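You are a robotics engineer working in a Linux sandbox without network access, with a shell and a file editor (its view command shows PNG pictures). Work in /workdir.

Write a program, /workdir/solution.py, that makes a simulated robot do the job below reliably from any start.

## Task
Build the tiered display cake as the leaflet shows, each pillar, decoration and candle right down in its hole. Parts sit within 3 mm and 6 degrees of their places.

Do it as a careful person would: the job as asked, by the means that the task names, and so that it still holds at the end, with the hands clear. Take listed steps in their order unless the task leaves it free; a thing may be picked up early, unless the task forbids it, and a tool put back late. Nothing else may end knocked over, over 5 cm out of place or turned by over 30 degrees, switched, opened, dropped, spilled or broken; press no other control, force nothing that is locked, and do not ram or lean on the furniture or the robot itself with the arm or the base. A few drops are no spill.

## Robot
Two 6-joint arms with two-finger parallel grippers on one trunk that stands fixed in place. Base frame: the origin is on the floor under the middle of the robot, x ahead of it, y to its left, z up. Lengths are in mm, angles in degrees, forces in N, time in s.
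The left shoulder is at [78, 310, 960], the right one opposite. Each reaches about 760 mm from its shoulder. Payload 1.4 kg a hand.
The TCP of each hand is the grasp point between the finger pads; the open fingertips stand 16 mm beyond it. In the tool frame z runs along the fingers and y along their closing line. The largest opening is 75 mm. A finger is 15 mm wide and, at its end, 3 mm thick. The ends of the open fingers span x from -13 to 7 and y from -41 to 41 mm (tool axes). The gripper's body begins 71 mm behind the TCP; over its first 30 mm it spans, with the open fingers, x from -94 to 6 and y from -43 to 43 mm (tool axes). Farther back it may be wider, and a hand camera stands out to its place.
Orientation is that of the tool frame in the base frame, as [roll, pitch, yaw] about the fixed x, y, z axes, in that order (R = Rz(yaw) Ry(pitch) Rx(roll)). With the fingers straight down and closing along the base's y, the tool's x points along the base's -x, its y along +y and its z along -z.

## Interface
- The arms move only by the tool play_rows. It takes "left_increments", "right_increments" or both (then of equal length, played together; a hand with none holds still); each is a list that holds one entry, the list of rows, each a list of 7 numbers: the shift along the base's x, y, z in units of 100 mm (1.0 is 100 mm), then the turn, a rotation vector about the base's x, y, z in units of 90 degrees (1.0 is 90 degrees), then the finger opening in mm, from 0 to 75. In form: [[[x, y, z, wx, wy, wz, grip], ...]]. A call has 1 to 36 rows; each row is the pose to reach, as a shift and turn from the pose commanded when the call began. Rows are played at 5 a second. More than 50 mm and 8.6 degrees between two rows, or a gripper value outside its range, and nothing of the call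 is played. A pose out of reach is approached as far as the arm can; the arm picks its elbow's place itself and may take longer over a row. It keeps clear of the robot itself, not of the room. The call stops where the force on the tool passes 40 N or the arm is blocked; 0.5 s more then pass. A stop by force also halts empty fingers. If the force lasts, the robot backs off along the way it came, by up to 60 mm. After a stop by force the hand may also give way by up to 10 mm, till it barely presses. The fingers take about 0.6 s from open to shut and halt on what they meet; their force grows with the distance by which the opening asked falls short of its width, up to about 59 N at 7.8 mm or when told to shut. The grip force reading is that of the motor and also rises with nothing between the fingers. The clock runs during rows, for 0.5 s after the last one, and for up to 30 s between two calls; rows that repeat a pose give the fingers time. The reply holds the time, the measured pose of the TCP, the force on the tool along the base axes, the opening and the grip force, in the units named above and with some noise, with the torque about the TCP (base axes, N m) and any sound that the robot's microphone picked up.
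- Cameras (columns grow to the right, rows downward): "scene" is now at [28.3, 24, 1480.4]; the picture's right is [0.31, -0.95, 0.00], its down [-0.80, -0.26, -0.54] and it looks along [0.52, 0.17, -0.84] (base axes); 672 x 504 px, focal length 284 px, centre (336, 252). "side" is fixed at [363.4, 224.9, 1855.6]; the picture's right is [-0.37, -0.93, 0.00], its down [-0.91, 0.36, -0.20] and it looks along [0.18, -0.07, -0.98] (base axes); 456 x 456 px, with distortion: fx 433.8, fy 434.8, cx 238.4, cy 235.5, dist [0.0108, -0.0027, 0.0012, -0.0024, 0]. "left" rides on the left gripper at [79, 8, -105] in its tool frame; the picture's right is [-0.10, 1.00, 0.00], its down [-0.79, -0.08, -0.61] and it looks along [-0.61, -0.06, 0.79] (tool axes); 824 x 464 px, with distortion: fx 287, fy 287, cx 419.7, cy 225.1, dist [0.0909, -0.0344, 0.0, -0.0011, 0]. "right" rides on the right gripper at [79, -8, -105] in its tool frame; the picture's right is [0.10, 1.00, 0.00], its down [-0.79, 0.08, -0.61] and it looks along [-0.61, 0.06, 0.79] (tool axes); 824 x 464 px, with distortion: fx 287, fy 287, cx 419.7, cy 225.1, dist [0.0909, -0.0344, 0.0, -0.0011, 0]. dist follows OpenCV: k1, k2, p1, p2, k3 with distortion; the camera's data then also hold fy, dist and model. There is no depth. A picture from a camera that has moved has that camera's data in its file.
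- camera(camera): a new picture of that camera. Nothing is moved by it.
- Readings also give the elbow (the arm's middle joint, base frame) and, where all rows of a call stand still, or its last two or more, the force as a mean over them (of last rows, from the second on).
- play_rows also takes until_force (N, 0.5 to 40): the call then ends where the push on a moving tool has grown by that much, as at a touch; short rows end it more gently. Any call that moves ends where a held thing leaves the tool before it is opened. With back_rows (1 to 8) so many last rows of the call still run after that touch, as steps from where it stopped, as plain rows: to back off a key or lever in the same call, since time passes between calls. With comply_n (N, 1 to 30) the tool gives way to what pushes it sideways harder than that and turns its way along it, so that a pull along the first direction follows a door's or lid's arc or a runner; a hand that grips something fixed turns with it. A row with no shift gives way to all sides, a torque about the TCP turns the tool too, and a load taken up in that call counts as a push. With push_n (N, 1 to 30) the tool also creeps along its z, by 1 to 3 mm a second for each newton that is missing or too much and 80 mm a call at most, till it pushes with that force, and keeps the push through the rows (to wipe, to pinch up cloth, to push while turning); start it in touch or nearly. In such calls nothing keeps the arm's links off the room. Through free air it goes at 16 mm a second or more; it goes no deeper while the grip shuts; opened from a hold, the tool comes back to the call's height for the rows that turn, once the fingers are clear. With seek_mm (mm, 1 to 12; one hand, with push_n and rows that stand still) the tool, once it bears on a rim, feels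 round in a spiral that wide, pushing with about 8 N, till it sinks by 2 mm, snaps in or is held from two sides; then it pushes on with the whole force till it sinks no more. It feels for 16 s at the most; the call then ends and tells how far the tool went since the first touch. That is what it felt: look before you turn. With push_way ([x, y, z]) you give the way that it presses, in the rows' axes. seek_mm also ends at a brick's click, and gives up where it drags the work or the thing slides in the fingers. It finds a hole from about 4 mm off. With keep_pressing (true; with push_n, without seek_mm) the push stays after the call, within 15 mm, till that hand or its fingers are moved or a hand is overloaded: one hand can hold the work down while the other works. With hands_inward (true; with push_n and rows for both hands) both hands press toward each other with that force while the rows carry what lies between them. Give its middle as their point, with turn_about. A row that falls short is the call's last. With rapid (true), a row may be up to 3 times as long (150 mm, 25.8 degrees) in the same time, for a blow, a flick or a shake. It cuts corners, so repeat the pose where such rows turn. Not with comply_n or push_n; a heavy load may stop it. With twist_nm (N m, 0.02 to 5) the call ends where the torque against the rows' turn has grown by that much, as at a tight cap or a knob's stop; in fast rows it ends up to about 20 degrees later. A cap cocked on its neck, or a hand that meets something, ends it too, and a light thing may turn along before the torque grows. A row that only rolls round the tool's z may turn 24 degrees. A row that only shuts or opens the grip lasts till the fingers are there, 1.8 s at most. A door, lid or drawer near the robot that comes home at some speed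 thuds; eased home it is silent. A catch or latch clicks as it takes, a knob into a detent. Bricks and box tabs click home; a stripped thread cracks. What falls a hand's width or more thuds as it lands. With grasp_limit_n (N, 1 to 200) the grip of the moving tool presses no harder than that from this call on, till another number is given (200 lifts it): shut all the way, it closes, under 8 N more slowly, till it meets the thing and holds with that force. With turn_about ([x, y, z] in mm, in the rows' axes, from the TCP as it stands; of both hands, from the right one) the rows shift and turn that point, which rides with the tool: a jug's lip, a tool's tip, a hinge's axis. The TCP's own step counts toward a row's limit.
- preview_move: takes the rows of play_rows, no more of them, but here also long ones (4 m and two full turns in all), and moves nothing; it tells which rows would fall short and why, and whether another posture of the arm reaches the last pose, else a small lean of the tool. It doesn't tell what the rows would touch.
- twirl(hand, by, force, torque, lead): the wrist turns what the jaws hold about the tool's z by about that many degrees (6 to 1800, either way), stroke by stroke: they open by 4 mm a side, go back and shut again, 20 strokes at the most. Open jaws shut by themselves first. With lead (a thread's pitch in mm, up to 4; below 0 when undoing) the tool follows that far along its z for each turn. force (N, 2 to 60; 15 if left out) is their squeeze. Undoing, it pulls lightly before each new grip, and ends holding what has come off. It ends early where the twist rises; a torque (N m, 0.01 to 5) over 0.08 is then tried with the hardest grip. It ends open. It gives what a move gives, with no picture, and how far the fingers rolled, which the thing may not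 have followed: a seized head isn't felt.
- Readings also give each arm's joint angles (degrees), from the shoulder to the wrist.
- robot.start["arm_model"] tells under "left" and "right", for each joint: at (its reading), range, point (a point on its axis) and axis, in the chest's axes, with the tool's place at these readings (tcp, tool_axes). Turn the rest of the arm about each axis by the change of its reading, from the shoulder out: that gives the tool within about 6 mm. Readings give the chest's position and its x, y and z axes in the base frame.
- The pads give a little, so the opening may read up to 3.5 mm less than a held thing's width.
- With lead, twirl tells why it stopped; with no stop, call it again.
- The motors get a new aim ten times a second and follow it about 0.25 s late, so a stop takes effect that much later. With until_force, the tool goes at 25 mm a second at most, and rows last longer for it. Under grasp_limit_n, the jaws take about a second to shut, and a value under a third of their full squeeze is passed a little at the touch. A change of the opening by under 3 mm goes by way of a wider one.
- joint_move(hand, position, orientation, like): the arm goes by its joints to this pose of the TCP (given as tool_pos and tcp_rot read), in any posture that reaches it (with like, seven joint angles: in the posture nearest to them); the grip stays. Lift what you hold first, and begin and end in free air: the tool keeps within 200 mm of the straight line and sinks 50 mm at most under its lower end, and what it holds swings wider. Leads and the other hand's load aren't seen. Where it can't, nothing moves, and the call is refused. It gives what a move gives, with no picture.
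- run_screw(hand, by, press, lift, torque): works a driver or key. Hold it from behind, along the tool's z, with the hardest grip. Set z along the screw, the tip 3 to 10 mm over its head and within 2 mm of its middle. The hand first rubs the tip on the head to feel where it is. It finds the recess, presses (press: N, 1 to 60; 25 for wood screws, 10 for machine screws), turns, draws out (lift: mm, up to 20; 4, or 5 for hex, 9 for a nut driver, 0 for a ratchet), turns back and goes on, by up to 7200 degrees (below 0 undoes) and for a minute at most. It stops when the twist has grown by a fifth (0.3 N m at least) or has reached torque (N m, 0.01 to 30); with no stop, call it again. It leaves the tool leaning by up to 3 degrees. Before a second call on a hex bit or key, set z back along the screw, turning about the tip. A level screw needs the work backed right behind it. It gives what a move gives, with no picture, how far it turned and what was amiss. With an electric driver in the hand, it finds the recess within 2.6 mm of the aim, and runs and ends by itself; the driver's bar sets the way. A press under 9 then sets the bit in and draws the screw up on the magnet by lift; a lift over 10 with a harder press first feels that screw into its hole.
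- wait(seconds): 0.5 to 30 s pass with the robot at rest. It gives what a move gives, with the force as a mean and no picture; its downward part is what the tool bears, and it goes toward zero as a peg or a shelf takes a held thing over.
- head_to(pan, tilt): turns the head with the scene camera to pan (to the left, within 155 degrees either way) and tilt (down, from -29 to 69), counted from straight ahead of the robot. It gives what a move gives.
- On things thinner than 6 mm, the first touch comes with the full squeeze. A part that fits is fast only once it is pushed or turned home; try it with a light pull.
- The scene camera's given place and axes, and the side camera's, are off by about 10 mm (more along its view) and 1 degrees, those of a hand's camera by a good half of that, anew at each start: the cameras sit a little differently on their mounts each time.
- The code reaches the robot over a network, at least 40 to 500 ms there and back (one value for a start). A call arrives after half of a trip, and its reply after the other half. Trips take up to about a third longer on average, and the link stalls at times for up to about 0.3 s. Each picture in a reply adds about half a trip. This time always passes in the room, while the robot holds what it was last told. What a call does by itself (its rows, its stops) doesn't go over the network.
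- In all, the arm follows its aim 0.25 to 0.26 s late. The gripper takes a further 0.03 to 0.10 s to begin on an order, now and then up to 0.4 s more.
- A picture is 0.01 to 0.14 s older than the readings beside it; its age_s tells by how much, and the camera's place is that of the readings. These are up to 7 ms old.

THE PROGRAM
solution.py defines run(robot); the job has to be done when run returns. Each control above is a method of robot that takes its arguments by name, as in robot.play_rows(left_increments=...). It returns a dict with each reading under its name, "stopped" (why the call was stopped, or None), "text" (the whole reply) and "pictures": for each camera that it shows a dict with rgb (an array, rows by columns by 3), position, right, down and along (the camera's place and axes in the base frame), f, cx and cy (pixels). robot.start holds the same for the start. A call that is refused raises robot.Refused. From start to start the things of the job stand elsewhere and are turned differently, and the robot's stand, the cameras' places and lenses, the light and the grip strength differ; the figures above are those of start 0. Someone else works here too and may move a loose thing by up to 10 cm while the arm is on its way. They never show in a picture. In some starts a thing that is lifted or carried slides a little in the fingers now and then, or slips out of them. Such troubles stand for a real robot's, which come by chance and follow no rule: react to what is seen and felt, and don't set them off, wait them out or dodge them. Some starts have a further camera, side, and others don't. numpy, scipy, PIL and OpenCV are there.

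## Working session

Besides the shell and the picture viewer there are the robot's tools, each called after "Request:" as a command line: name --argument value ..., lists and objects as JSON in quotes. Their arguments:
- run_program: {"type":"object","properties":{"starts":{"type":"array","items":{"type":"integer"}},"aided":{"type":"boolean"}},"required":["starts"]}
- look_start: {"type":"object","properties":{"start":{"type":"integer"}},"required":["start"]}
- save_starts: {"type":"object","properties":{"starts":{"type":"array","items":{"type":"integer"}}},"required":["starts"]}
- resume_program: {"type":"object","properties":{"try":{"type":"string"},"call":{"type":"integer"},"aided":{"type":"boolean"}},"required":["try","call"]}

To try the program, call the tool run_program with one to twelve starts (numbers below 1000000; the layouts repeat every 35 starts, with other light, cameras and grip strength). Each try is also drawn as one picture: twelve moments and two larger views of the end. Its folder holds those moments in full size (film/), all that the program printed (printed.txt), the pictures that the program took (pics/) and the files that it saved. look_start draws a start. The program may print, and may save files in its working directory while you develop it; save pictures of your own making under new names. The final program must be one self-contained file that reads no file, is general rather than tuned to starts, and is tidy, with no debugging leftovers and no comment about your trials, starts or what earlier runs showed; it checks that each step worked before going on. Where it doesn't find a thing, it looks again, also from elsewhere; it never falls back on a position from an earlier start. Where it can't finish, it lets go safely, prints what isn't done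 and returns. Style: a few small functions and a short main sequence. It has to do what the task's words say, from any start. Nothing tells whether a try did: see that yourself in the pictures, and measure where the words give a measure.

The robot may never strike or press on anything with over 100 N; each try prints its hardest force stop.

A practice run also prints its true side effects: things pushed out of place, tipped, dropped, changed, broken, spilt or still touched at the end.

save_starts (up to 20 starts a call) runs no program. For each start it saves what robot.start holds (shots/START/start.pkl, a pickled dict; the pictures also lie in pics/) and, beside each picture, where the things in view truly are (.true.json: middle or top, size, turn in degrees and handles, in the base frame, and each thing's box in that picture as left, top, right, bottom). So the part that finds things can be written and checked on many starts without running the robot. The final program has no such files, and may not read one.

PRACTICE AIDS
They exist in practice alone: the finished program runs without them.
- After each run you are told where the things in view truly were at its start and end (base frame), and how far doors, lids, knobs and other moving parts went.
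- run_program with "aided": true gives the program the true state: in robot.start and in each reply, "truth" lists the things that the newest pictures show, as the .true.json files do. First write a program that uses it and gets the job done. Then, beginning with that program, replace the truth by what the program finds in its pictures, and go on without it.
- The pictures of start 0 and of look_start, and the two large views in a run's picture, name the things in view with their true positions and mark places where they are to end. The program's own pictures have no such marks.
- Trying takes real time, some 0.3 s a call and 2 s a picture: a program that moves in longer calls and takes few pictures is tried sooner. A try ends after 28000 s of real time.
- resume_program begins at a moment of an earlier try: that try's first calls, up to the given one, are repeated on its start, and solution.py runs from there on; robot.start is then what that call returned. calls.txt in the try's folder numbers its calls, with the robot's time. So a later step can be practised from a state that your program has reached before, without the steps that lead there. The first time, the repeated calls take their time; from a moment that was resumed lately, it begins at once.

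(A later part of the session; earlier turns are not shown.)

View /workdir/w/a.png

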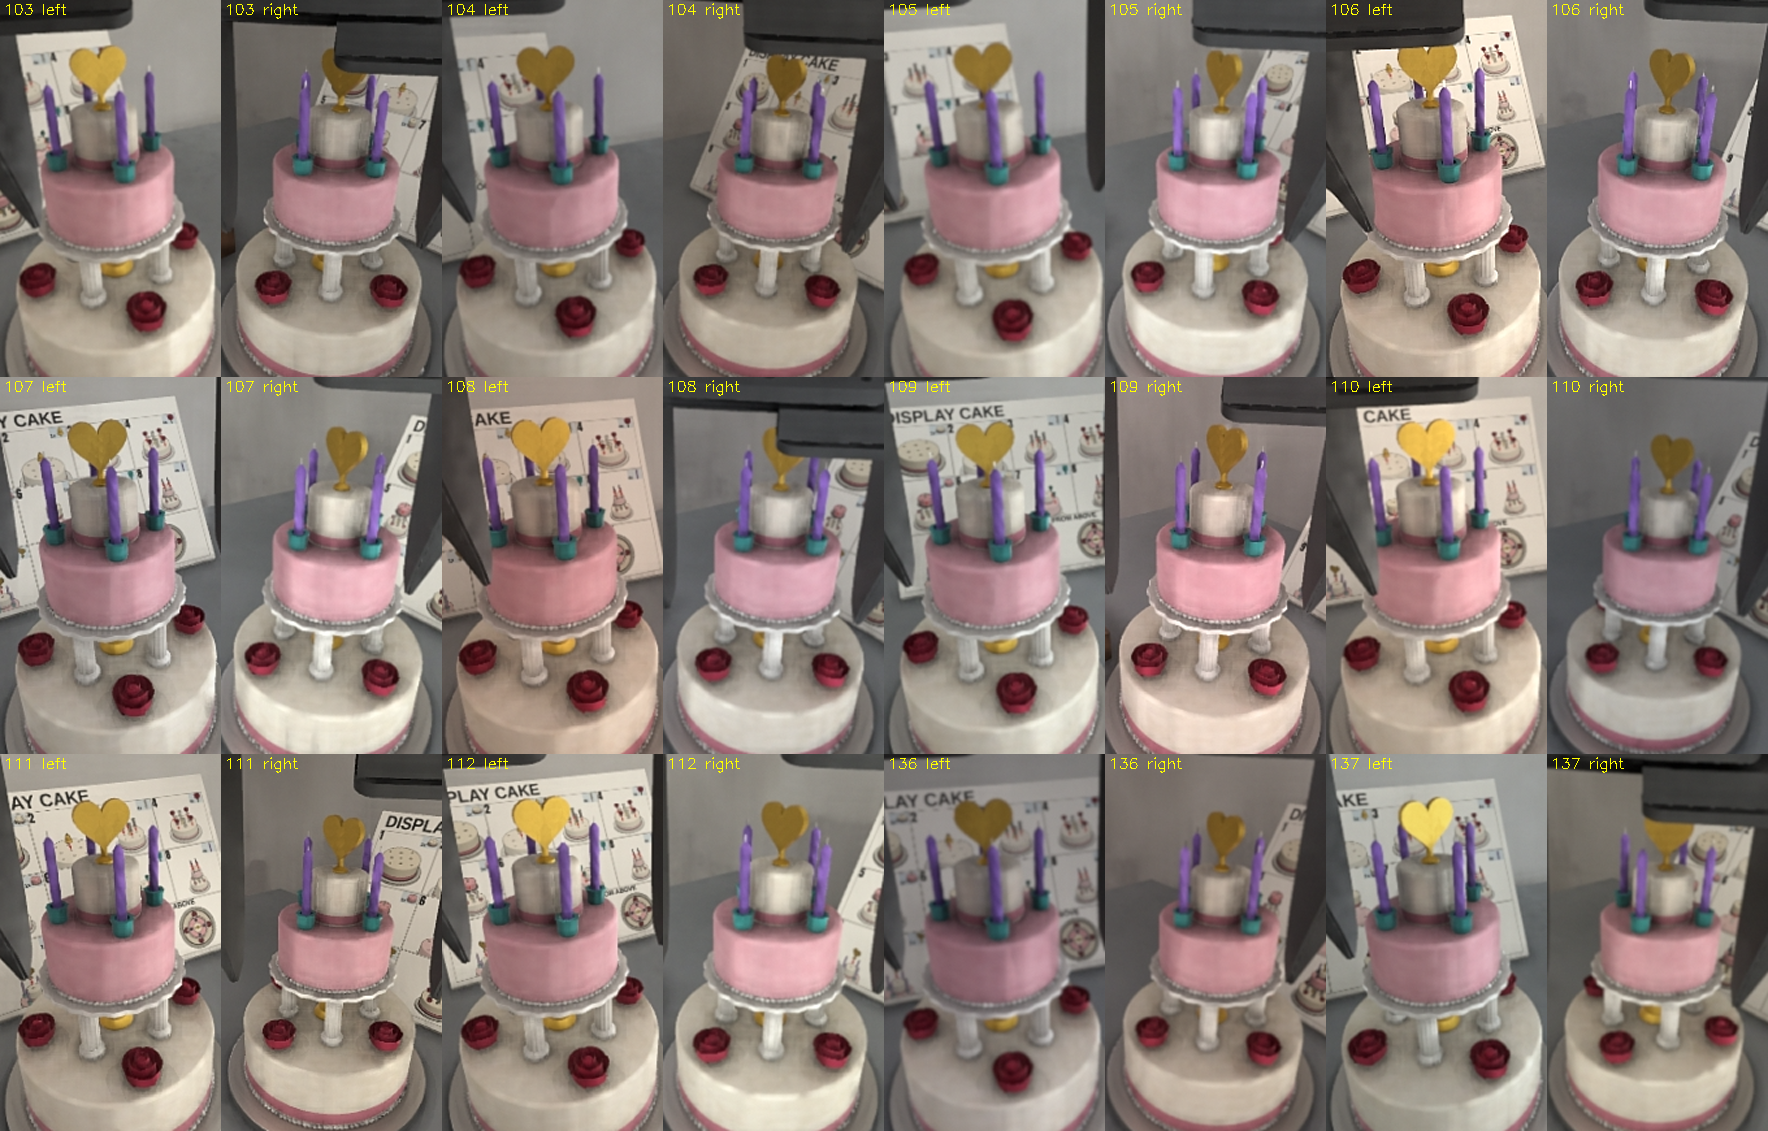

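```bash
cd /workdir && md5sum solution.py && wc solution.py && cd w && (timeout 560 python3 ends.py 042 2>/dev/null | grep ^042)
```

```text
c50b2683cc5022c5f550383c7ce70a4f  solution.py
 2125 11606 94786 solution.py
042_start103 0.88 0.87 | bell 0.3mm 0.2° (0.80); rose 1.1mm 0.7° (0.95); pink 2.2mm 0.4° yaw 0.5 (0.93); small 0.7mm 0.4° (0.64); candle 1.2mm 0.4° (0.91); heart 0.4mm 0.6° yaw 0.2 (0.86); 
042_start104 0.87 0.85 | bell 0.6mm 0.5° (0.94); rose 1.1mm 0.9° (1.00); pink 1.9mm 0.5° yaw -0.6 (0.92); small 1.0mm 0.6° (0.68); candle 1.2mm 0.9° (0.90); heart 0.9mm 0.6° yaw -2.3 (0.88); 
042_start105 0.87 0.89 | bell 1.2mm 1.0° (0.97); rose 1.3mm 1.1° (0.95); pink 1.8mm 0.3° yaw 0.2 (0.92); small 1.0mm 0.3° (0.73); candle 1.5mm 0.3° (0.91); heart 0.6mm 1.3° yaw -0.4 (0.95); 
042_start106 0.89 0.87 | bell 0.5mm 0.1° (0.98); rose 0.9mm 0.5° (0.98); pink 1.8mm 0.4° yaw 0.6 (0.96); small 0.9mm 0.4° (0.67); candle 0.9mm 0.4° (0.65); heart 0.3mm 0.4° yaw -0.5 (0.89); 
042_start107 0.88 0.89 | bell 1.4mm 0.7° (0.99); rose 1.4mm 0.6° (1.00); pink 1.9mm 0.5° yaw 0.2 (0.93); small 0.6mm 0.2° (0.71); candle 0.6mm 0.4° (0.90); heart 0.4mm 0.8° yaw 0.6 (0.86); 
042_start108 0.87 0.87 | bell 0.3mm 0.3° (0.81); rose 0.9mm 0.9° (0.98); pink 2.3mm 0.3° yaw 0.5 (0.91); small 0.8mm 0.6° (0.65); candle 1.1mm 0.5° (0.65); heart 0.4mm 0.2° yaw -0.0 (0.88); 
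042_start109 0.89 0.90 | bell 1.1mm 1.1° (0.98); rose 1.0mm 0.8° (1.00); pink 1.9mm 0.4° yaw -0.1 (0.94); small 1.4mm 0.2° (0.72); candle 0.8mm 0.6° (0.96); heart 0.7mm 1.1° yaw 0.6 (0.90); 
042_start110 0.87 0.85 | bell 0.5mm 0.1° (0.83); rose 1.1mm 1.0° (0.90); pink 2.0mm 0.3° yaw -0.3 (0.91); small 1.0mm 0.3° (0.64); candle 1.2mm 0.5° (0.72); heart 0.5mm 0.8° yaw 0.2 (0.87); 
042_start111 0.89 0.86 | bell 0.3mm 0.3° (0.84); rose 0.7mm 0.5° (0.95); pink 1.7mm 0.4° yaw 0.1 (0.90); small 0.9mm 0.1° (0.61); candle 0.8mm 0.3° (0.89); heart 0.2mm 0.7° yaw 0.0 (0.91); 
042_start112 0.89 0.90 | bell 0.4mm 0.1° (0.96); rose 1.2mm 0.9° (0.99); pink 2.2mm 0.6° yaw 0.9 (0.94); small 0.7mm 0.5° (0.69); candle 1.2mm 0.6° (0.79); heart 0.4mm 0.4° yaw 0.6 (0.89); 
042_start136 0.85 0.83 | bell 1.3mm 1.4° (0.92); rose 1.2mm 1.3° (0.97); pink 2.2mm 0.3° yaw -0.2 (0.88); small 1.0mm 0.5° (0.62); candle 1.0mm 0.3° (0.76); heart 0.4mm 0.5° yaw -0.0 (0.89); 
042_start137 0.85 0.88 | bell 0.7mm 0.5° (0.98); rose 1.3mm 1.2° (0.97); pink 1.9mm 0.1° yaw 0.7 (0.92); small 1.4mm 0.2° (0.61); candle 1.7mm 0.6° (0.86); heart 1.1mm 0.7° yaw -0.1 (0.87); 
```

```bash
cd /workdir && ls; ls -d */042* 2>/dev/null | head -20; cat w/ends.py
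```

```text
pics
runs
shots
solution.py
src
start0
w
runs/042_start103
runs/042_start104
runs/042_start105
runs/042_start106
runs/042_start107
runs/042_start108
runs/042_start109
runs/042_start110
runs/042_start111
runs/042_start112
runs/042_start136
runs/042_start137
"""ends.py PREFIX : the last two hand pictures of each try, with every part measured against its place"""
from lib import *
def LOG(*a): pass
class A:
    children=[]; gap=75; camera=np.eye(4)
    def lineage(s): return [s]
    def correct(s,f): s.frame=f
ims=[]
for d in sorted(glob.glob('/workdir/runs/%s*'%sys.argv[1])):
    cake=Thing(LARGE_TIER)
    for kind in (BELL,PILLAR,ROSE,PINK_TIER,SMALL_TIER,HOLDER,CANDLE,HEART):
        for parent,spot in empty_places(cake.family(),kind): Thing(kind,parent.frame@pose(spot),parent)
    shots={}; hands={}
    for side in ('left','right'):
        p=load(sorted(glob.glob(d+f'/pics/*_{side}.png'),key=lambda p:int(os.path.basename(p).split('_')[0]))[-1]); s=Shot(p,camera_pose(p))
        y=8 if side=='left' else -8; sg=np.sign(y)
        mount=camera_pose(dict(position=(79,y,-105),right=(-.1*sg,1,0),down=(-.79,-.08*sg,-.61),along=(-.61,-.06*sg,.79)))
        mount=camera_on_tool(load(glob.glob(d+f'/pics/00[1-9]_{side}.png')[0]),mount,75)[0]
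        hand=lambda s,m=mount: moved(hand_solids(75),s.frame@inverse(m))
        M=own_model(cake); ray=s.frame[:3,2]
        best=search(s,M,[upright((x,y,822)) for x in (520,640) for y in (120,230)],spread(12,2,8),hand(s))
        best=fit_widely(s,M,best.frame,spread(25,4,10),hand(s),60); best=fit_turn(s,M,best.frame,spread(10,3,5),hand(s),30); best=fit(s,M,best.frame,spread(10,3,5),hand(s))
        a=A(); a.side=side; a.frame=inverse(best.frame)@s.frame; shots[a]=s; hands[a]=hand; s.frame=a.frame; s.share=best.share
    class W:
        def screens(seen): return [e for a in shots for e in hands[a](shots[a])]+model_of([t for t in cake.family() if t not in seen])
    parts=cake.family()[1:]; seats={t:t.local for t in parts}
    for k in range(2):
        m=adjust(W,shots,[cake,*parts],{**{a:spread(5,1.5,1.5) for a in shots},**{t:spread(2,1.5 if t.kind.stand else 3,6 if t.kind.period else .1) for t in parts}},(5,3.5,2.5,2))
        if k==0:
            for t in parts: t.local=seats[t]
    print(os.path.basename(d),*['%.2f'%s.share for s in shots.values()],end=' | ')
    for kind in (BELL,ROSE,PINK_TIER,SMALL_TIER,CANDLE,HEART):
        T=[t for t in parts if t.kind is kind]; o=np.array([step_between(seats[t],t.local) for t in T]); sh=[np.concatenate([m[a,t] for a in shots]) for t in T]
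        print('%s %.1fmm %.1f°'%(kind.name.split()[0],np.linalg.norm(o[:,:3],axis=1).max(),np.linalg.norm(o[:,3:5],axis=1).max())+(' yaw %.1f'%o[0,5] if kind.period else '')+' (%.2f)'%min([x.mean() for x in sh if len(x)>8] or [-1]),end='; ')
    print()
    for a,s in shots.items():
        c=s.size-1-s.project([(0,0,80)])[0]; x0=int(np.clip(c[0]-85,0,824-170)); y0=int(np.clip(c[1]-150,0,464-290))
        ims.append(draw(s,[np.zeros((0,2))],[x0,y0,x0+170,y0+290],1.3,label=os.path.basename(d).split('start')[1]+' '+a.side))
sheet(ims,width=1780)
```

```bash
cd /workdir && for s in 103 109 110; do echo == $s; cat runs/042_start$s/printed.txt; wc -l runs/042_start$s/calls.txt; tail -2 runs/042_start$s/calls.txt | cut -c1-200; done; ls src w | head -150
```

```text
== 103
Mishap: the small tier is out of reach
Mishap: the candle was not seen well over its place
824 runs/042_start103/calls.txt
823 2110.2 s camera
824 2117.2 s play_rows
== 109
Mishap: the right hand found no free way
777 runs/042_start109/calls.txt
776 1945.6 s camera
777 1952.9 s play_rows
== 110
Mishap: the pink tier is not where it was
821 runs/042_start110/calls.txt
820 1954.3 s camera
821 1961.2 s play_rows
src:
a_geometry.py
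b_shapes.py
c_vision.py
d_hand.py
d_things.py
e_kinematics.py
e_room.py
f_arm.py
g_world.py
h_plan.py
i_pick.py
j_place.py
k_fallen.py
k_shift.py
l_recover.py
z_main.py

w:
a.png
aik.py
b.png
base.py
build.sh
c.png
cases.py
crop.py
dev.py
dry.py
ed.py
edge.pkl
edge.py
ends.py
err.pkl
eyes.pkl
f1.txt
f2.txt
feas.py
feas2.py
feas3.py
feas4.py
fin.py
final.py
fing.pkl
fingers.py
geo.py
ins.sh
jo.pkl
jo_data.py
jo_fit.py
jo_fit2.py
jo_fit3.py
kin.py
kp.py
lay.pkl
lay.py
lib.py
log.sh
m.py
mont.py
old_turn.py
r101.py
r102.py
rackposes.pkl
rackposes2.pkl
reach.py
replay.py
resume.sh
scene.pkl
scene.py
seq.py
shares.py
show.py
side0.png
side1.png
side2.png
src_028
src_033
src_034
src_035
src_039
src_040
src_041
stat1.py
strip.py
study.py
sum.sh
t.py
t1.py
t2.py
t3.py
tierposes.pkl
tile.py
tr.py
x.py
x_bias.py
x_clear.py
x_drop.py
x_prev.py
x_probe.py
x_stop.py
x_turn.py
zoom.py
```

```bash
cd /workdir && sed -n 1,620p solution.py
```

```text
"""Builds the tiered display cake in the leaflet's order.

Things are found by fitting models of their outlines to the pictures. One hand holds
each part while the cameras of both hands guide it into its hole and check its seat.
The cake is drawn within reach for the work, and pushed back to its place afterwards.
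"""
from contextlib import suppress
from dataclasses import dataclass, field
from functools import lru_cache
from itertools import islice, product

import cv2
import numpy as np
from scipy.linalg import block_diag
from scipy.optimize import least_squares
from scipy.spatial import ConvexHull
from scipy.spatial.transform import Rotation


# ---------------------------------------------------------------- geometry
# Poses are 4 x 4 matrices; lengths are in mm and angles in degrees.

UP = np.array([0.0, 0.0, 1.0])


def pose(place=(0, 0, 0), turn=(0, 0, 0)):
    """The pose with this origin and this rotation vector."""
    result = np.eye(4)
    result[:3, :3] = cv2.Rodrigues(np.radians(np.asarray(turn, float)))[0]
    result[:3, 3] = place
    return result


def upright(place, yaw=0.0):
    return pose(place, (0, 0, yaw))


def tool_pose(place, heading, lean):
    """The fingers close level and lean from straight down toward the heading."""
    return upright(place, heading) @ pose(turn=(0, 180 - lean, 0))


def inverse(frame):
    return np.linalg.inv(frame)


def apply(frame, points):
    return np.asarray(points, float) @ frame[:3, :3].T + frame[:3, 3]


def origin(frame):
    return frame[:3, 3].copy()


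def shifted(frame, by):
    result = frame.copy()
    result[:3, 3] += by
    return result


def nudged(frame, step):
    """The frame shifted by step[:3] and turned about its origin by step[3:]."""
    result = pose(turn=step[3:]) @ frame
    result[:3, 3] = frame[:3, 3] + step[:3]
    return result


def step_between(start, end):
    turn = Rotation.from_matrix(end[:3, :3] @ start[:3, :3].T).as_rotvec(degrees=True)
    return np.r_[origin(end) - origin(start), turn]


def unit(vectors):
    vectors = np.asarray(vectors, float)
    return vectors / np.maximum(np.linalg.norm(vectors, axis=-1, keepdims=True), 1e-9)


def length(vector):
    return float(np.linalg.norm(vector))


def bearing(vector):
    return float(np.degrees(np.arctan2(vector[1], vector[0])))


def yaw_of(frame):
    return bearing(frame[:3, 0])


def angle_between(a, b):
    return float(np.degrees(np.arccos(np.clip(unit(a) @ unit(b), -1, 1))))


def wrapped(angle, period=360):
    return (angle + period / 2) % period - period / 2


def circle(count):
    angles = np.linspace(0, 2 * np.pi, count, endpoint=False)
    return np.c_[np.cos(angles), np.sin(angles), np.zeros(count)]


# ---------------------------------------------------------------- shapes
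# A shape gives its outline as seen from an eye: rows of point, tangent, outward
# direction and colour. A colour is a mix of red, green and blue that is high inside.

DARK = (-0.4, -0.5, -0.2)
LIGHT = (0.3, 0.4, 0.3)
WHITE = (0.33, 0.34, 0.33)      # counts also where the background is brighter
GOLD = (0.15, 0.85, -1.0)
RED = (1.0, -2.0, 0.6)
GREEN = (-1.0, 1.0, -0.4)
TEAL = (-1.0, 0.6, 0.4)
PURPLE = (0.0, -1.0, 1.0)
PINK = (0.9, -1.6, 0.7)
WOOD = (1.2, 0.0, -1.4)


def outline_rows(points, tangents, outward, colour):
    return np.hstack(np.broadcast_arrays(points, tangents, outward, np.asarray(colour, float)))


class Ring:
    """A level circle drawn on a surface, such as the mouth of a hole."""

    def __init__(self, centre, radius, colour, outward=None, spacing=1.2):
        radial = circle(int(np.clip(2 * np.pi * radius / spacing, 20, 120)))
        self.rows = outline_rows(np.add(centre, radius * radial), np.cross(UP, radial),
                                 radial if outward is None else outward, colour)

    def outline(self, eye):
        return self.rows


class Edges:
    """Straight edges, each given as (from, to, outward)."""

    def __init__(self, edges, colour, spacing=4.0):
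        rows = []
        for start, end, outward in edges:
            along = np.subtract(end, start)
            count = max(1, int(length(along) / spacing))
            points = start + np.outer((np.arange(count) + 0.5) / count, along)
            rows.append(outline_rows(points, unit(along), outward, colour))
        self.rows = np.vstack(rows)

    def outline(self, eye):
        return self.rows


class Lathe:
    """A solid of revolution, given from the bottom up as (height, radius)."""

    def __init__(self, profile, colour, spacing=1.5):
        self.z, self.r = np.array(profile, float).T
        self.colour = colour
        self.middle = UP * (self.z[0] + self.z[-1]) / 2
        self.bound = np.hypot(self.z - self.middle[2], self.r).max()
        rise, spread = np.diff(self.z), np.diff(self.r)
        normals = unit(np.c_[rise, -spread])
        flank = []
        for i in np.flatnonzero(rise > 0.2):
            count = max(1, round(np.hypot(rise[i], spread[i]) / spacing))
            for share in (np.arange(count) + 0.5) / count:
                flank.append((self.z[i] + share * rise[i], self.r[i] + share * spread[i], *normals[i]))
        self.flank = np.array(flank)
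        corners = unit(np.vstack([(0, -1), normals]) + np.vstack([normals, (0, 1)]))
        rims = []
        for z, r, (out, up) in zip(self.z, self.r, corners):
            radial = circle(int(np.clip(2 * np.pi * r / spacing, 8, 120)))
            rims.append(outline_rows(r * radial + z * UP, np.cross(UP, radial), out * radial + up * UP, colour))
        self.rims = np.vstack(rims)

    def outline(self, eye):
        z, r, out, up = self.flank.T
        cosine = (r * out - (eye[2] - z) * up) / (out * max(np.hypot(*eye[:2]), 1e-6))
        rows = [self.rims]
        for side in (-1, 1):
            angle = np.arctan2(eye[1], eye[0]) + side * np.arccos(np.clip(cosine, -1, 1))
            radial = np.c_[np.cos(angle), np.sin(angle), 0 * angle]
            normal = radial * out[:, None] + np.outer(up, UP)
            rows.append(outline_rows(radial * r[:, None] + np.outer(z, UP), np.cross(normal, np.cross(UP, radial)),
                                     normal, self.colour)[abs(cosine) < 1])
        rows = np.vstack(rows)
        return rows[~self.hides(eye, eye + 3 * (rows[:, :3] + 0.2 * rows[:, 6:9] - eye))]

    def hides(self, eye, points):
        """Whether the solid lies between the eye and each point."""
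        keep = np.diff(self.z) > 1e-3
        z0, z1, r0, r1 = self.z[:-1][keep], self.z[1:][keep], self.r[:-1][keep], self.r[1:][keep]
        way = points - eye
        climb = np.where(abs(way[:, 2:]) < 1e-6, 1e-6, way[:, 2:])
        ends = (z0 - eye[2]) / climb, (z1 - eye[2]) / climb
        first, last = np.maximum(np.minimum(*ends), 0), np.minimum(np.maximum(*ends), 1)
        slope = (r1 - r0) / (z1 - z0)
        radius, growth = r0 + slope * (eye[2] - z0), slope * climb
        a = (way[:, :2] ** 2).sum(1, keepdims=True) - growth ** 2
        b = (way[:, :2] @ eye[:2])[:, None] - radius * growth
        c = eye[:2] @ eye[:2] - radius ** 2
        nearest = np.clip(-b / np.where(a > 1e-9, a, 1e-9), first, last)
        gap = np.min([(a * t + 2 * b) * t + c for t in (first, nearest, last)], axis=0)
        return ((gap < 0) & (first < last)).any(1)


class Block:
    """A convex solid that hides what is behind it."""

    def __init__(self, corners):
        corners = np.array(corners, float)
        self.planes = ConvexHull(corners).equations
        self.middle = corners.mean(0)
        self.bound = np.linalg.norm(corners - self.middle, axis=1).max()

    def outline(self, eye):
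        return np.zeros((0, 12))

    def hides(self, eye, points):
        height = self.planes[:, :3] @ eye + self.planes[:, 3]
        climb = (points - eye) @ self.planes[:, :3].T
        crossing = -height / np.where(abs(climb) < 1e-9, 1e-9, climb)
        enter = np.where(climb < 0, crossing, 0).max(1)
        leave = np.where(climb >= 0, crossing, 1).min(1)
        return np.maximum(enter, 0) < np.minimum(leave, 1)


class Slab(Block):
    """A polygon, given anticlockwise, that is drawn out between two heights."""

    def __init__(self, corners, low, high, colour, spacing):
        corners = np.c_[corners, np.zeros(len(corners))]
        super().__init__(np.vstack([corners + low * UP, corners + high * UP]))
        ahead = np.roll(corners, -1, 0)
        self.rows = Edges([(a, b, np.cross(unit(b - a), UP)) for a, b in zip(corners, ahead)], colour, spacing).rows
        self.low, self.high, self.colour = low, high, colour

    def outline(self, eye):
        rows = self.rows.copy()
        facing = ((eye - rows[:, :3]) * rows[:, 6:9]).sum(1) > 0
        rows[:, 2] = np.where(facing == (2 * eye[2] > self.low + self.high), self.low, self.high)
        return rows


def box_corners(xs, ys, zs):
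    return np.array([(x, y, z) for x in xs for y in ys for z in zs], float)


def placed(shapes, frame=np.eye(4)):
    """A model is a list of (shape, pose)."""
    return [(shape, frame) for shape in shapes]


def moved(model, frame):
    return [(shape, frame @ local) for shape, local in model]


# ---------------------------------------------------------------- vision

def camera_pose(picture):
    """Where a picture's own data put its camera."""
    left, _, right = np.linalg.svd(np.array([picture[axis] for axis in ('right', 'down', 'along')]).T)
    frame = pose(picture['position'])
    frame[:3, :3] = left @ right
    return frame


class Shot:
    """A picture and the pose of its camera."""

    def __init__(self, picture, frame):
        self.rgb = picture['rgb'].astype(np.float32)
        self.smooth = cv2.GaussianBlur(self.rgb, (0, 0), 0.7)
        self.frame = frame
        self.focal = np.array([picture['f'], picture.get('fy', picture['f'])])
        self.centre = np.array([picture['cx'], picture['cy']])
        self.dist = np.array(picture.get('dist', np.zeros(5)), float)
        self.size = np.array(self.rgb.shape[1::-1])

    @property
    def eye(self):
        return origin(self.frame)

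    def project(self, points):
        local = (np.atleast_2d(points) - self.eye) @ self.frame[:3, :3]
        x, y = (local[:, :2] / np.maximum(local[:, 2:], 1e-3)).T
        k1, k2, p1, p2, _ = self.dist
        square = np.minimum(x * x + y * y, 3.2)
        scale = 1 + k1 * square + k2 * square ** 2
        bent = np.c_[x * scale + 2 * p1 * x * y + p2 * (square + 2 * x * x),
                     y * scale + p1 * (square + 2 * y * y) + 2 * p2 * x * y]
        return bent * self.focal + self.centre

    def rays(self, pixels):
        plain = (np.array(pixels, float).reshape(-1, 1, 2) - self.centre) / self.focal
        plain = cv2.undistortPoints(plain, np.eye(3), self.dist).reshape(-1, 2)
        return unit(np.c_[plain, np.ones(len(plain))] @ self.frame[:3, :3].T)

    def shows(self, pixels, margin=3):
        return ((pixels > margin) & (pixels < self.size - 1 - margin)).all(-1)

    def colours(self, pixels):
        flat = np.ascontiguousarray(pixels, np.float32).reshape(len(pixels), -1, 2)
        found = cv2.remap(self.smooth, flat, None, cv2.INTER_LINEAR, borderMode=cv2.BORDER_REPLICATE)
        return found.reshape(*pixels.shape[:-1], 3)


def hidden(eye, points, model, owners=-1):
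    """Which points lie behind a solid of the model, other than their own."""
    result, rays = np.zeros(len(points), bool), unit(points - eye)
    for index, (shape, frame) in enumerate(model):
        if hasattr(shape, 'hides'):
            middle = apply(frame, shape.middle) - eye
            near = (middle @ middle - (rays @ middle) ** 2 < shape.bound ** 2) & ~result & (owners != index)
            if near.any():
                back = inverse(frame)
                result[near] = shape.hides(apply(back, eye), apply(back, points[near]))
    return result


def visible_outline(shot, model, screens=()):
    """Points on the model's visible outline, with their pixels, outward normals and colours."""
    rows, owners = [], []
    for index, (shape, frame) in enumerate(model):
        local = shape.outline(apply(inverse(frame), shot.eye))
        rows.append(np.c_[apply(frame, local[:, :3]), local[:, 3:6] @ frame[:3, :3].T,
                          local[:, 6:9] @ frame[:3, :3].T, local[:, 9:]])
        owners += [index] * len(local)
    rows, owners = np.vstack(rows), np.array(owners, int)
    inside = shot.shows(shot.project(rows[:, :3]), 5)
    rows, owners = rows[inside], owners[inside]
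    probes = rows[:, :3] + 1.5 * unit(shot.eye - rows[:, :3])
    rows = rows[~hidden(shot.eye, probes, [*model, *screens], owners)]
    points = rows[:, :3]
    pixels = shot.project(points)
    tangents = unit(shot.project(points + 0.1 * rows[:, 3:6]) - pixels)
    normals = np.c_[tangents[:, 1], -tangents[:, 0]]
    normals *= np.sign(((shot.project(points + 0.1 * rows[:, 6:9]) - pixels) * normals).sum(1, keepdims=True))
    return points, pixels, normals, rows[:, 9:]


def edge_profiles(shot, pixels, normals, colours, offsets):
    """How sharply each point's colour falls off, at these offsets along its normal."""
    spots = pixels[:, None] + offsets[None, :, None] * normals[:, None]
    fall = shot.colours(spots - normals[:, None]) - shot.colours(spots + normals[:, None])
    fall = np.einsum('nkc,nc->nk', fall, colours)
    return np.where((colours == WHITE).all(1)[:, None], np.maximum(fall, -fall / 2), fall)


def find_edges(shot, pixels, normals, colours, reach):
    """The offset and strength of the best edge near each outline point."""
    offsets = np.arange(-reach, reach + 0.1, 0.5)
    fall = edge_profiles(shot, pixels, normals, colours, offsets)
    peaks = (fall[:, 1:-1] >= fall[:, :-2]) & (fall[:, 1:-1] > fall[:, 2:])
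    score = peaks * fall[:, 1:-1] * np.exp(-0.7 * (offsets[1:-1] / reach) ** 2)
    best, row = score.argmax(1) + 1, np.arange(len(fall))
    before, at, after = fall[row, best - 1], fall[row, best], fall[row, best + 1]
    finer = np.clip(0.5 * (before - after) / np.minimum(before - 2 * at + after, -1e-6), -1, 1)
    return offsets[best] + 0.5 * finer, np.where(score.max(1) > 0, at, 0)


def best_shift(shot, pixels, normals, colours, reach):
    """The shift in the picture that lays most of an outline on edges of its colour."""
    pick = np.linspace(0, len(pixels) - 1, min(len(pixels), 260)).astype(int)
    pixels, normals, colours = pixels[pick], normals[pick], colours[pick]
    centre = np.zeros(2)
    for span, stride in ((reach, 3.0), (3, 1.0)):
        line = np.arange(-span, span + 0.1, stride)
        shifts = centre + np.stack(np.meshgrid(line, line), -1).reshape(-1, 2)
        spots, across = pixels[:, None] + shifts[None], normals[:, None] * (stride + 0.5)
        fall = np.einsum('nkc,nc->nk', shot.colours(spots - across) - shot.colours(spots + across), colours)
        centre = shifts[np.clip(fall, -8, 30).sum(0).argmax()]
    return centre


def pixel_jacobian(shot, points, pixels, frame):
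    """How the pixels move with each of the six parts of a nudge of the frame."""
    motions = [np.broadcast_to(axis, points.shape) for axis in np.eye(3)]
    motions += [np.radians(np.cross(axis, points - origin(frame))) for axis in np.eye(3)]
    return np.stack([(shot.project(points + 0.01 * motion) - pixels) / 0.01 for motion in motions], -1)


def spread(place, tilt, yaw):
    """The covariance of a guessed pose."""
    return np.diag(np.r_[np.broadcast_to(place, 3), tilt, tilt, yaw].astype(float) ** 2)


def carried(doubt, pivot, frame):
    """A covariance given at a pivot, as it tells on a frame that rides with it."""
    lever = np.eye(6)
    lever[:3, 3:] = np.radians(np.cross(np.eye(3), origin(frame) - origin(pivot))).T
    return lever @ doubt @ lever.T


@dataclass
class Fit:
    frame: np.ndarray
    share: float        # of the visible outline that lies on edges
    count: int          # of the outline's visible points

    @property
    def worth(self):
        return self.share * min(1, self.count / 60)


def slide_onto(shot, model, frame, doubt, screens, reach):
    """The pose near this one that a shift of the whole outline in the picture suggests."""
    points, pixels, normals, colours = visible_outline(shot, moved(model, frame), screens)
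    if len(points) < 12:
        return frame
    mean = pixel_jacobian(shot, points, pixels, frame).mean(0)
    gain = doubt @ mean.T @ np.linalg.inv(mean @ doubt @ mean.T + np.eye(2))
    return nudged(frame, gain @ best_shift(shot, pixels, normals, colours, reach))


class Evidence:
    """A model's visible outline, set against the nearest edges in a picture."""

    def __init__(self, shot, model, screens, reach):
        self.shot = shot
        self.points, self.pixels, self.normals, colours = visible_outline(shot, model, screens)
        self.offsets, self.strength = np.zeros((2, len(self.points)))
        if len(self.points):
            self.offsets, self.strength = find_edges(shot, self.pixels, self.normals, colours, reach)

    def jacobian(self, frame):
        """How the outline moves across itself with each of the six parts of a nudge of a frame."""
        return np.einsum('nik,ni->nk', pixel_jacobian(self.shot, self.points, self.pixels, frame), self.normals)

    def matches(self):
        pixels_per_mm = self.shot.focal[0] / ((self.points - self.shot.eye) @ self.shot.frame[:3, 2])
        return (self.strength > 5) & (abs(self.offsets) < np.maximum(1.3, 0.8 * pixels_per_mm))


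def robust_step(evidence, jacobian, prior, back, reach):
    """The step that best lays the outlines on their edges, against the pull back to the guess."""
    offsets = np.concatenate([item.offsets for item in evidence])
    trust = np.clip((np.concatenate([item.strength for item in evidence]) - 3) / 12, 0, 1)
    step = np.zeros(len(prior))
    for scale in (reach / 2, reach / 3, reach / 4, reach / 4):
        weights = trust / (1 + ((offsets - jacobian @ step) / scale) ** 2) ** 2 / (2 + 2 * scale ** 2)
        step = np.linalg.solve(prior + jacobian.T @ (jacobian * weights[:, None]),
                               prior @ back + jacobian.T @ (weights * offsets))
    return step


def fit(shot, model, guess, doubt, screens=(), search=0, reaches=(10, 7, 5, 3.5, 2.5, 2.5), start=None):
    """Moves a model from its guessed pose till its outline lies on the picture's edges."""
    frame = guess if start is None else start
    if search:
        frame = slide_onto(shot, model, frame, doubt, screens, search)
    for reach in reaches:
        seen = Evidence(shot, moved(model, frame), screens, reach)
        if len(seen.points) < 12:
            return Fit(guess, 0.0, 0)
        step = robust_step([seen], seen.jacobian(frame), np.linalg.inv(doubt), step_between(frame, guess), reach)
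        frame = nudged(frame, step)
    return Fit(frame, seen.matches().mean(), len(seen.points))


def fit_widely(shot, model, guess, doubt, screens, search):
    """The best of several fits, begun at the guess and at poses strewn round it."""
    best, chance = fit(shot, model, guess, doubt, screens, search=15), np.random.default_rng(0)
    for attempt in range(6):
        if best.share > (0.8 if attempt < 3 else 0.6):
            break
        strewn = chance.multivariate_normal(np.zeros(6), doubt) * min(attempt, 0.75)
        start = nudged(best.frame if best.share > 0.4 else guess, strewn)
        found = fit(shot, model, guess, doubt, screens, search, (18, 14, 10, 7, 5, 3.5, 2.5, 2.5), start)
        if found.worth > best.worth + 0.01:
            best = found
    return best


def fit_turn(shot, model, frame, doubt, screens, span):
    """Fits a nearly round model anew, from the turn at which most of its outline lies on edges."""
    def score(turned):
        _, pixels, normals, colours = visible_outline(shot, moved(model, turned), screens)
        return find_edges(shot, pixels, normals, colours, 2)[1].clip(0, 25).mean() if len(pixels) else 0
    best = max((frame @ upright((0, 0, 0), turn) for turn in np.arange(-span, span + 1, 2.5)), key=score)
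    return fit(shot, model, best, doubt, screens, reaches=(5, 3.5, 2.5, 2.5))


def best_in_tile(shot, model, frame, side, stride):
    """The score and pose of the best level shift of a model within a square round a pose."""
    points, _, normals, colours = visible_outline(shot, moved(model, frame))
    if len(points) < 30:
        return 0.0, frame
    pick = np.linspace(0, len(points) - 1, min(len(points), 120)).astype(int)
    line = np.arange(-side / 2, side / 2, stride)
    shifts = box_corners(line, line, [0])
    spots = shot.project((points[pick, None] + shifts).reshape(-1, 3)).reshape(len(pick), -1, 2)
    across = normals[pick, None] * max(1.2, 0.6 * stride * shot.focal[0] / length(origin(frame) - shot.eye))
    fall = np.einsum('nkc,nc->nk', shot.colours(spots - across) - shot.colours(spots + across), colours[pick])
    scores = (np.clip(fall, -8, 24) * shot.shows(spots)).mean(0)
    return scores.max(), shifted(frame, shifts[scores.argmax()])


def search(shot, model, frames, doubt, screens=(), side=160, stride=5):
    """The best fit of a model in the squares round these poses."""
    tiles = sorted((best_in_tile(shot, model, frame, side, stride) for frame in frames), key=lambda tile: -tile[0])
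    fits = [fit(shot, model, frame, doubt, screens, reaches=(5, 4, 3, 2.5, 2)) for _, frame in tiles[:5]]
    return max(fits, key=lambda found: found.worth)


# ---------------------------------------------------------------- the hand
# In the tool frame; y counts outward from a finger's pad.

FINGER_BACK = [(6.1, 0, 15.8), (6.3, 2.6, 16), (6.4, 7.5, -11.3), (6.5, 23.5, -49.4)]
FINGER_PAD = [(6.1, 0, 15.8), (-4.7, 0, 16.2), (-16.6, 0, 2.1), (-44.6, 0, -37.8)]
FINGER_SOLIDS = [
    [(7, -0.4, 16.8), (7, 3.4, 16.8), (-5.3, -0.4, 16.8), (-5.3, 3.4, 16.8),
     (7, -0.4, -11.3), (7, 8.3, -11.3), (-27, -0.4, -11.3), (-27, 8.3, -11.3)],
    [(7, -0.4, -11.3), (7, 8.3, -11.3), (-27, -0.4, -11.3), (-27, 8.3, -11.3),
     (7, -0.4, -54), (7, 26.5, -54), (-59, -0.4, -54), (-59, 26.5, -54)],
    [(x, y, z) for x, z in ((7, -54), (-59, -54), (7, -71), (-94, -71)) for y in (-0.4, 26.5)]]
PALM = box_corners((-94, 9), (-50, 50), (-60, -105))
TIP = np.array([6.3, 0.0, 16.0])        # the lowest point of leaning fingers


def on_finger(points, side, gap):
    return (np.array(points, float) + (0, gap / 2, 0)) * (1, side, 1)


def finger_edges(gap):
    edges = []
    for side in (-1, 1):
        back, pad = on_finger(FINGER_BACK, side, gap), on_finger(FINGER_PAD, side, gap)
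        edges += [(back[0], back[1], (1, 0, 1))]
        edges += [(a, b, (0, side, 0)) for a, b in zip(back[1:], back[2:])]
        edges += [(a, b, (0, -side, 0)) for a, b in zip(pad, pad[1:])]
    return placed([Edges(edges, DARK, 1.0)])


def hand_solids(gap):
    return placed([Block(on_finger(solid, side, gap)) for solid in FINGER_SOLIDS for side in (-1, 1)] + [Block(PALM)])


def box_points(spans, spacing):
    """Points on the faces of a box."""
    points = box_corners(*(np.linspace(*span, 2 + int((span[1] - span[0]) / spacing)) for span in spans))
    return points[((points == points.min(0)) | (points == points.max(0))).any(1)]


def hand_points(gap, side):
    """Points on the fingers, the gripper's body and its camera."""
    finger = []
    for z in (16, 13, 10, 6, 2, -3, -8, -14, -20, -27, -35, -44, -53, -62):
        far = np.interp(z, (-71, -53, -37.8, 2.1, 16), (-94, -57, -44.6, -16.6, -4.7))
        thick = np.interp(z, (-53, -11.3, 16), (25, 7.5, 2.6))
        finger += [(x, y, z) for x in np.linspace(6.4, far, 5) for y in (0, thick)] + [(6.4, thick / 2, z)]
    y = 8 if side == 'left' else -8
    return np.vstack([on_finger(finger, 1, gap), on_finger(finger, -1, gap),
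                      box_points(((-97, 9), (-46, 46), (-101, -61)), 20),
                      box_points(((-77, -11), (-33, 33), (-200, -101)), 30),
                      box_points(((64, 98), (y - 17, y + 17), (-127, -91)), 14),
                      np.linspace((0, y, -135), (70, y, -115), 7)])


def camera_on_tool(picture, stated, gap):
    """The hand camera's true pose on the tool, from where it sees the open fingers."""
    shot, model = Shot(picture, stated), finger_edges(gap)
    fits = [fit(shot, model, pose(depth * stated[:3, 2]), spread(7, 0.5, 0.5), search=40,
                reaches=(14, 10, 7, 5, 3, 2, 2)) for depth in (0, -8, 8)]
    best = max(fits, key=lambda found: found.share)
    return inverse(best.frame) @ stated, best.share


# ---------------------------------------------------------------- the things
# A thing's origin is where it rests on its parent; a tier's or rack's is in the middle of its top.

TABLE_TOP = 740.0


@dataclass(eq=False)
class Kind:
    name: str
    model: list                     # what is seen of it
    solids: list                    # rounded prisms: half depth, half width, radius, bottom, top
    stand: float = 0.0              # height of its origin when it stands on the table
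    peg: float = 0.0                # how far it sinks into its place
    bore: float = 0.0               # the radius of its hole
    grip: float = 0.0               # height at which it is held
    width: float = 0.0              # its width there
    pinch: tuple = (-1, 0, 7)       # where that point lies in the tool frame
    period: float = 0.0             # the turn after which it looks the same; 0 if it is round
    squeeze: float = 18.0           # N
    weight: float = 0.0             # N
    places: dict = field(default_factory=dict)      # where other kinds go in it
    repeats: tuple = ()             # the shifts after which it looks much the same

    @property
    def bottom(self):
        return min(solid[3] for solid in self.solids)

    @property
    def top(self):
        return max(solid[4] for solid in self.solids)

    @property
    def radius(self):
        return max(width + radius for _, width, radius, _, _ in self.solids)

    @property
    def rims(self):
        return np.vstack([circle(12) * (radius + depth, radius + width, 0) + z * UP
                          for depth, width, radius, *heights in self.solids for z in heights])

    @property
    def colour(self):
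        return self.model[0][0].colour


def round_about(radius, height=0.0, start=0.0):
    return [apply(upright(height * UP, start + turn), (radius, 0, 0)) for turn in (0, 90, 180, 270)]


def holes(places, radius):
    return [Ring((x, y, 0), radius, DARK) for x, y, _ in places]


def discs(*rows):
```

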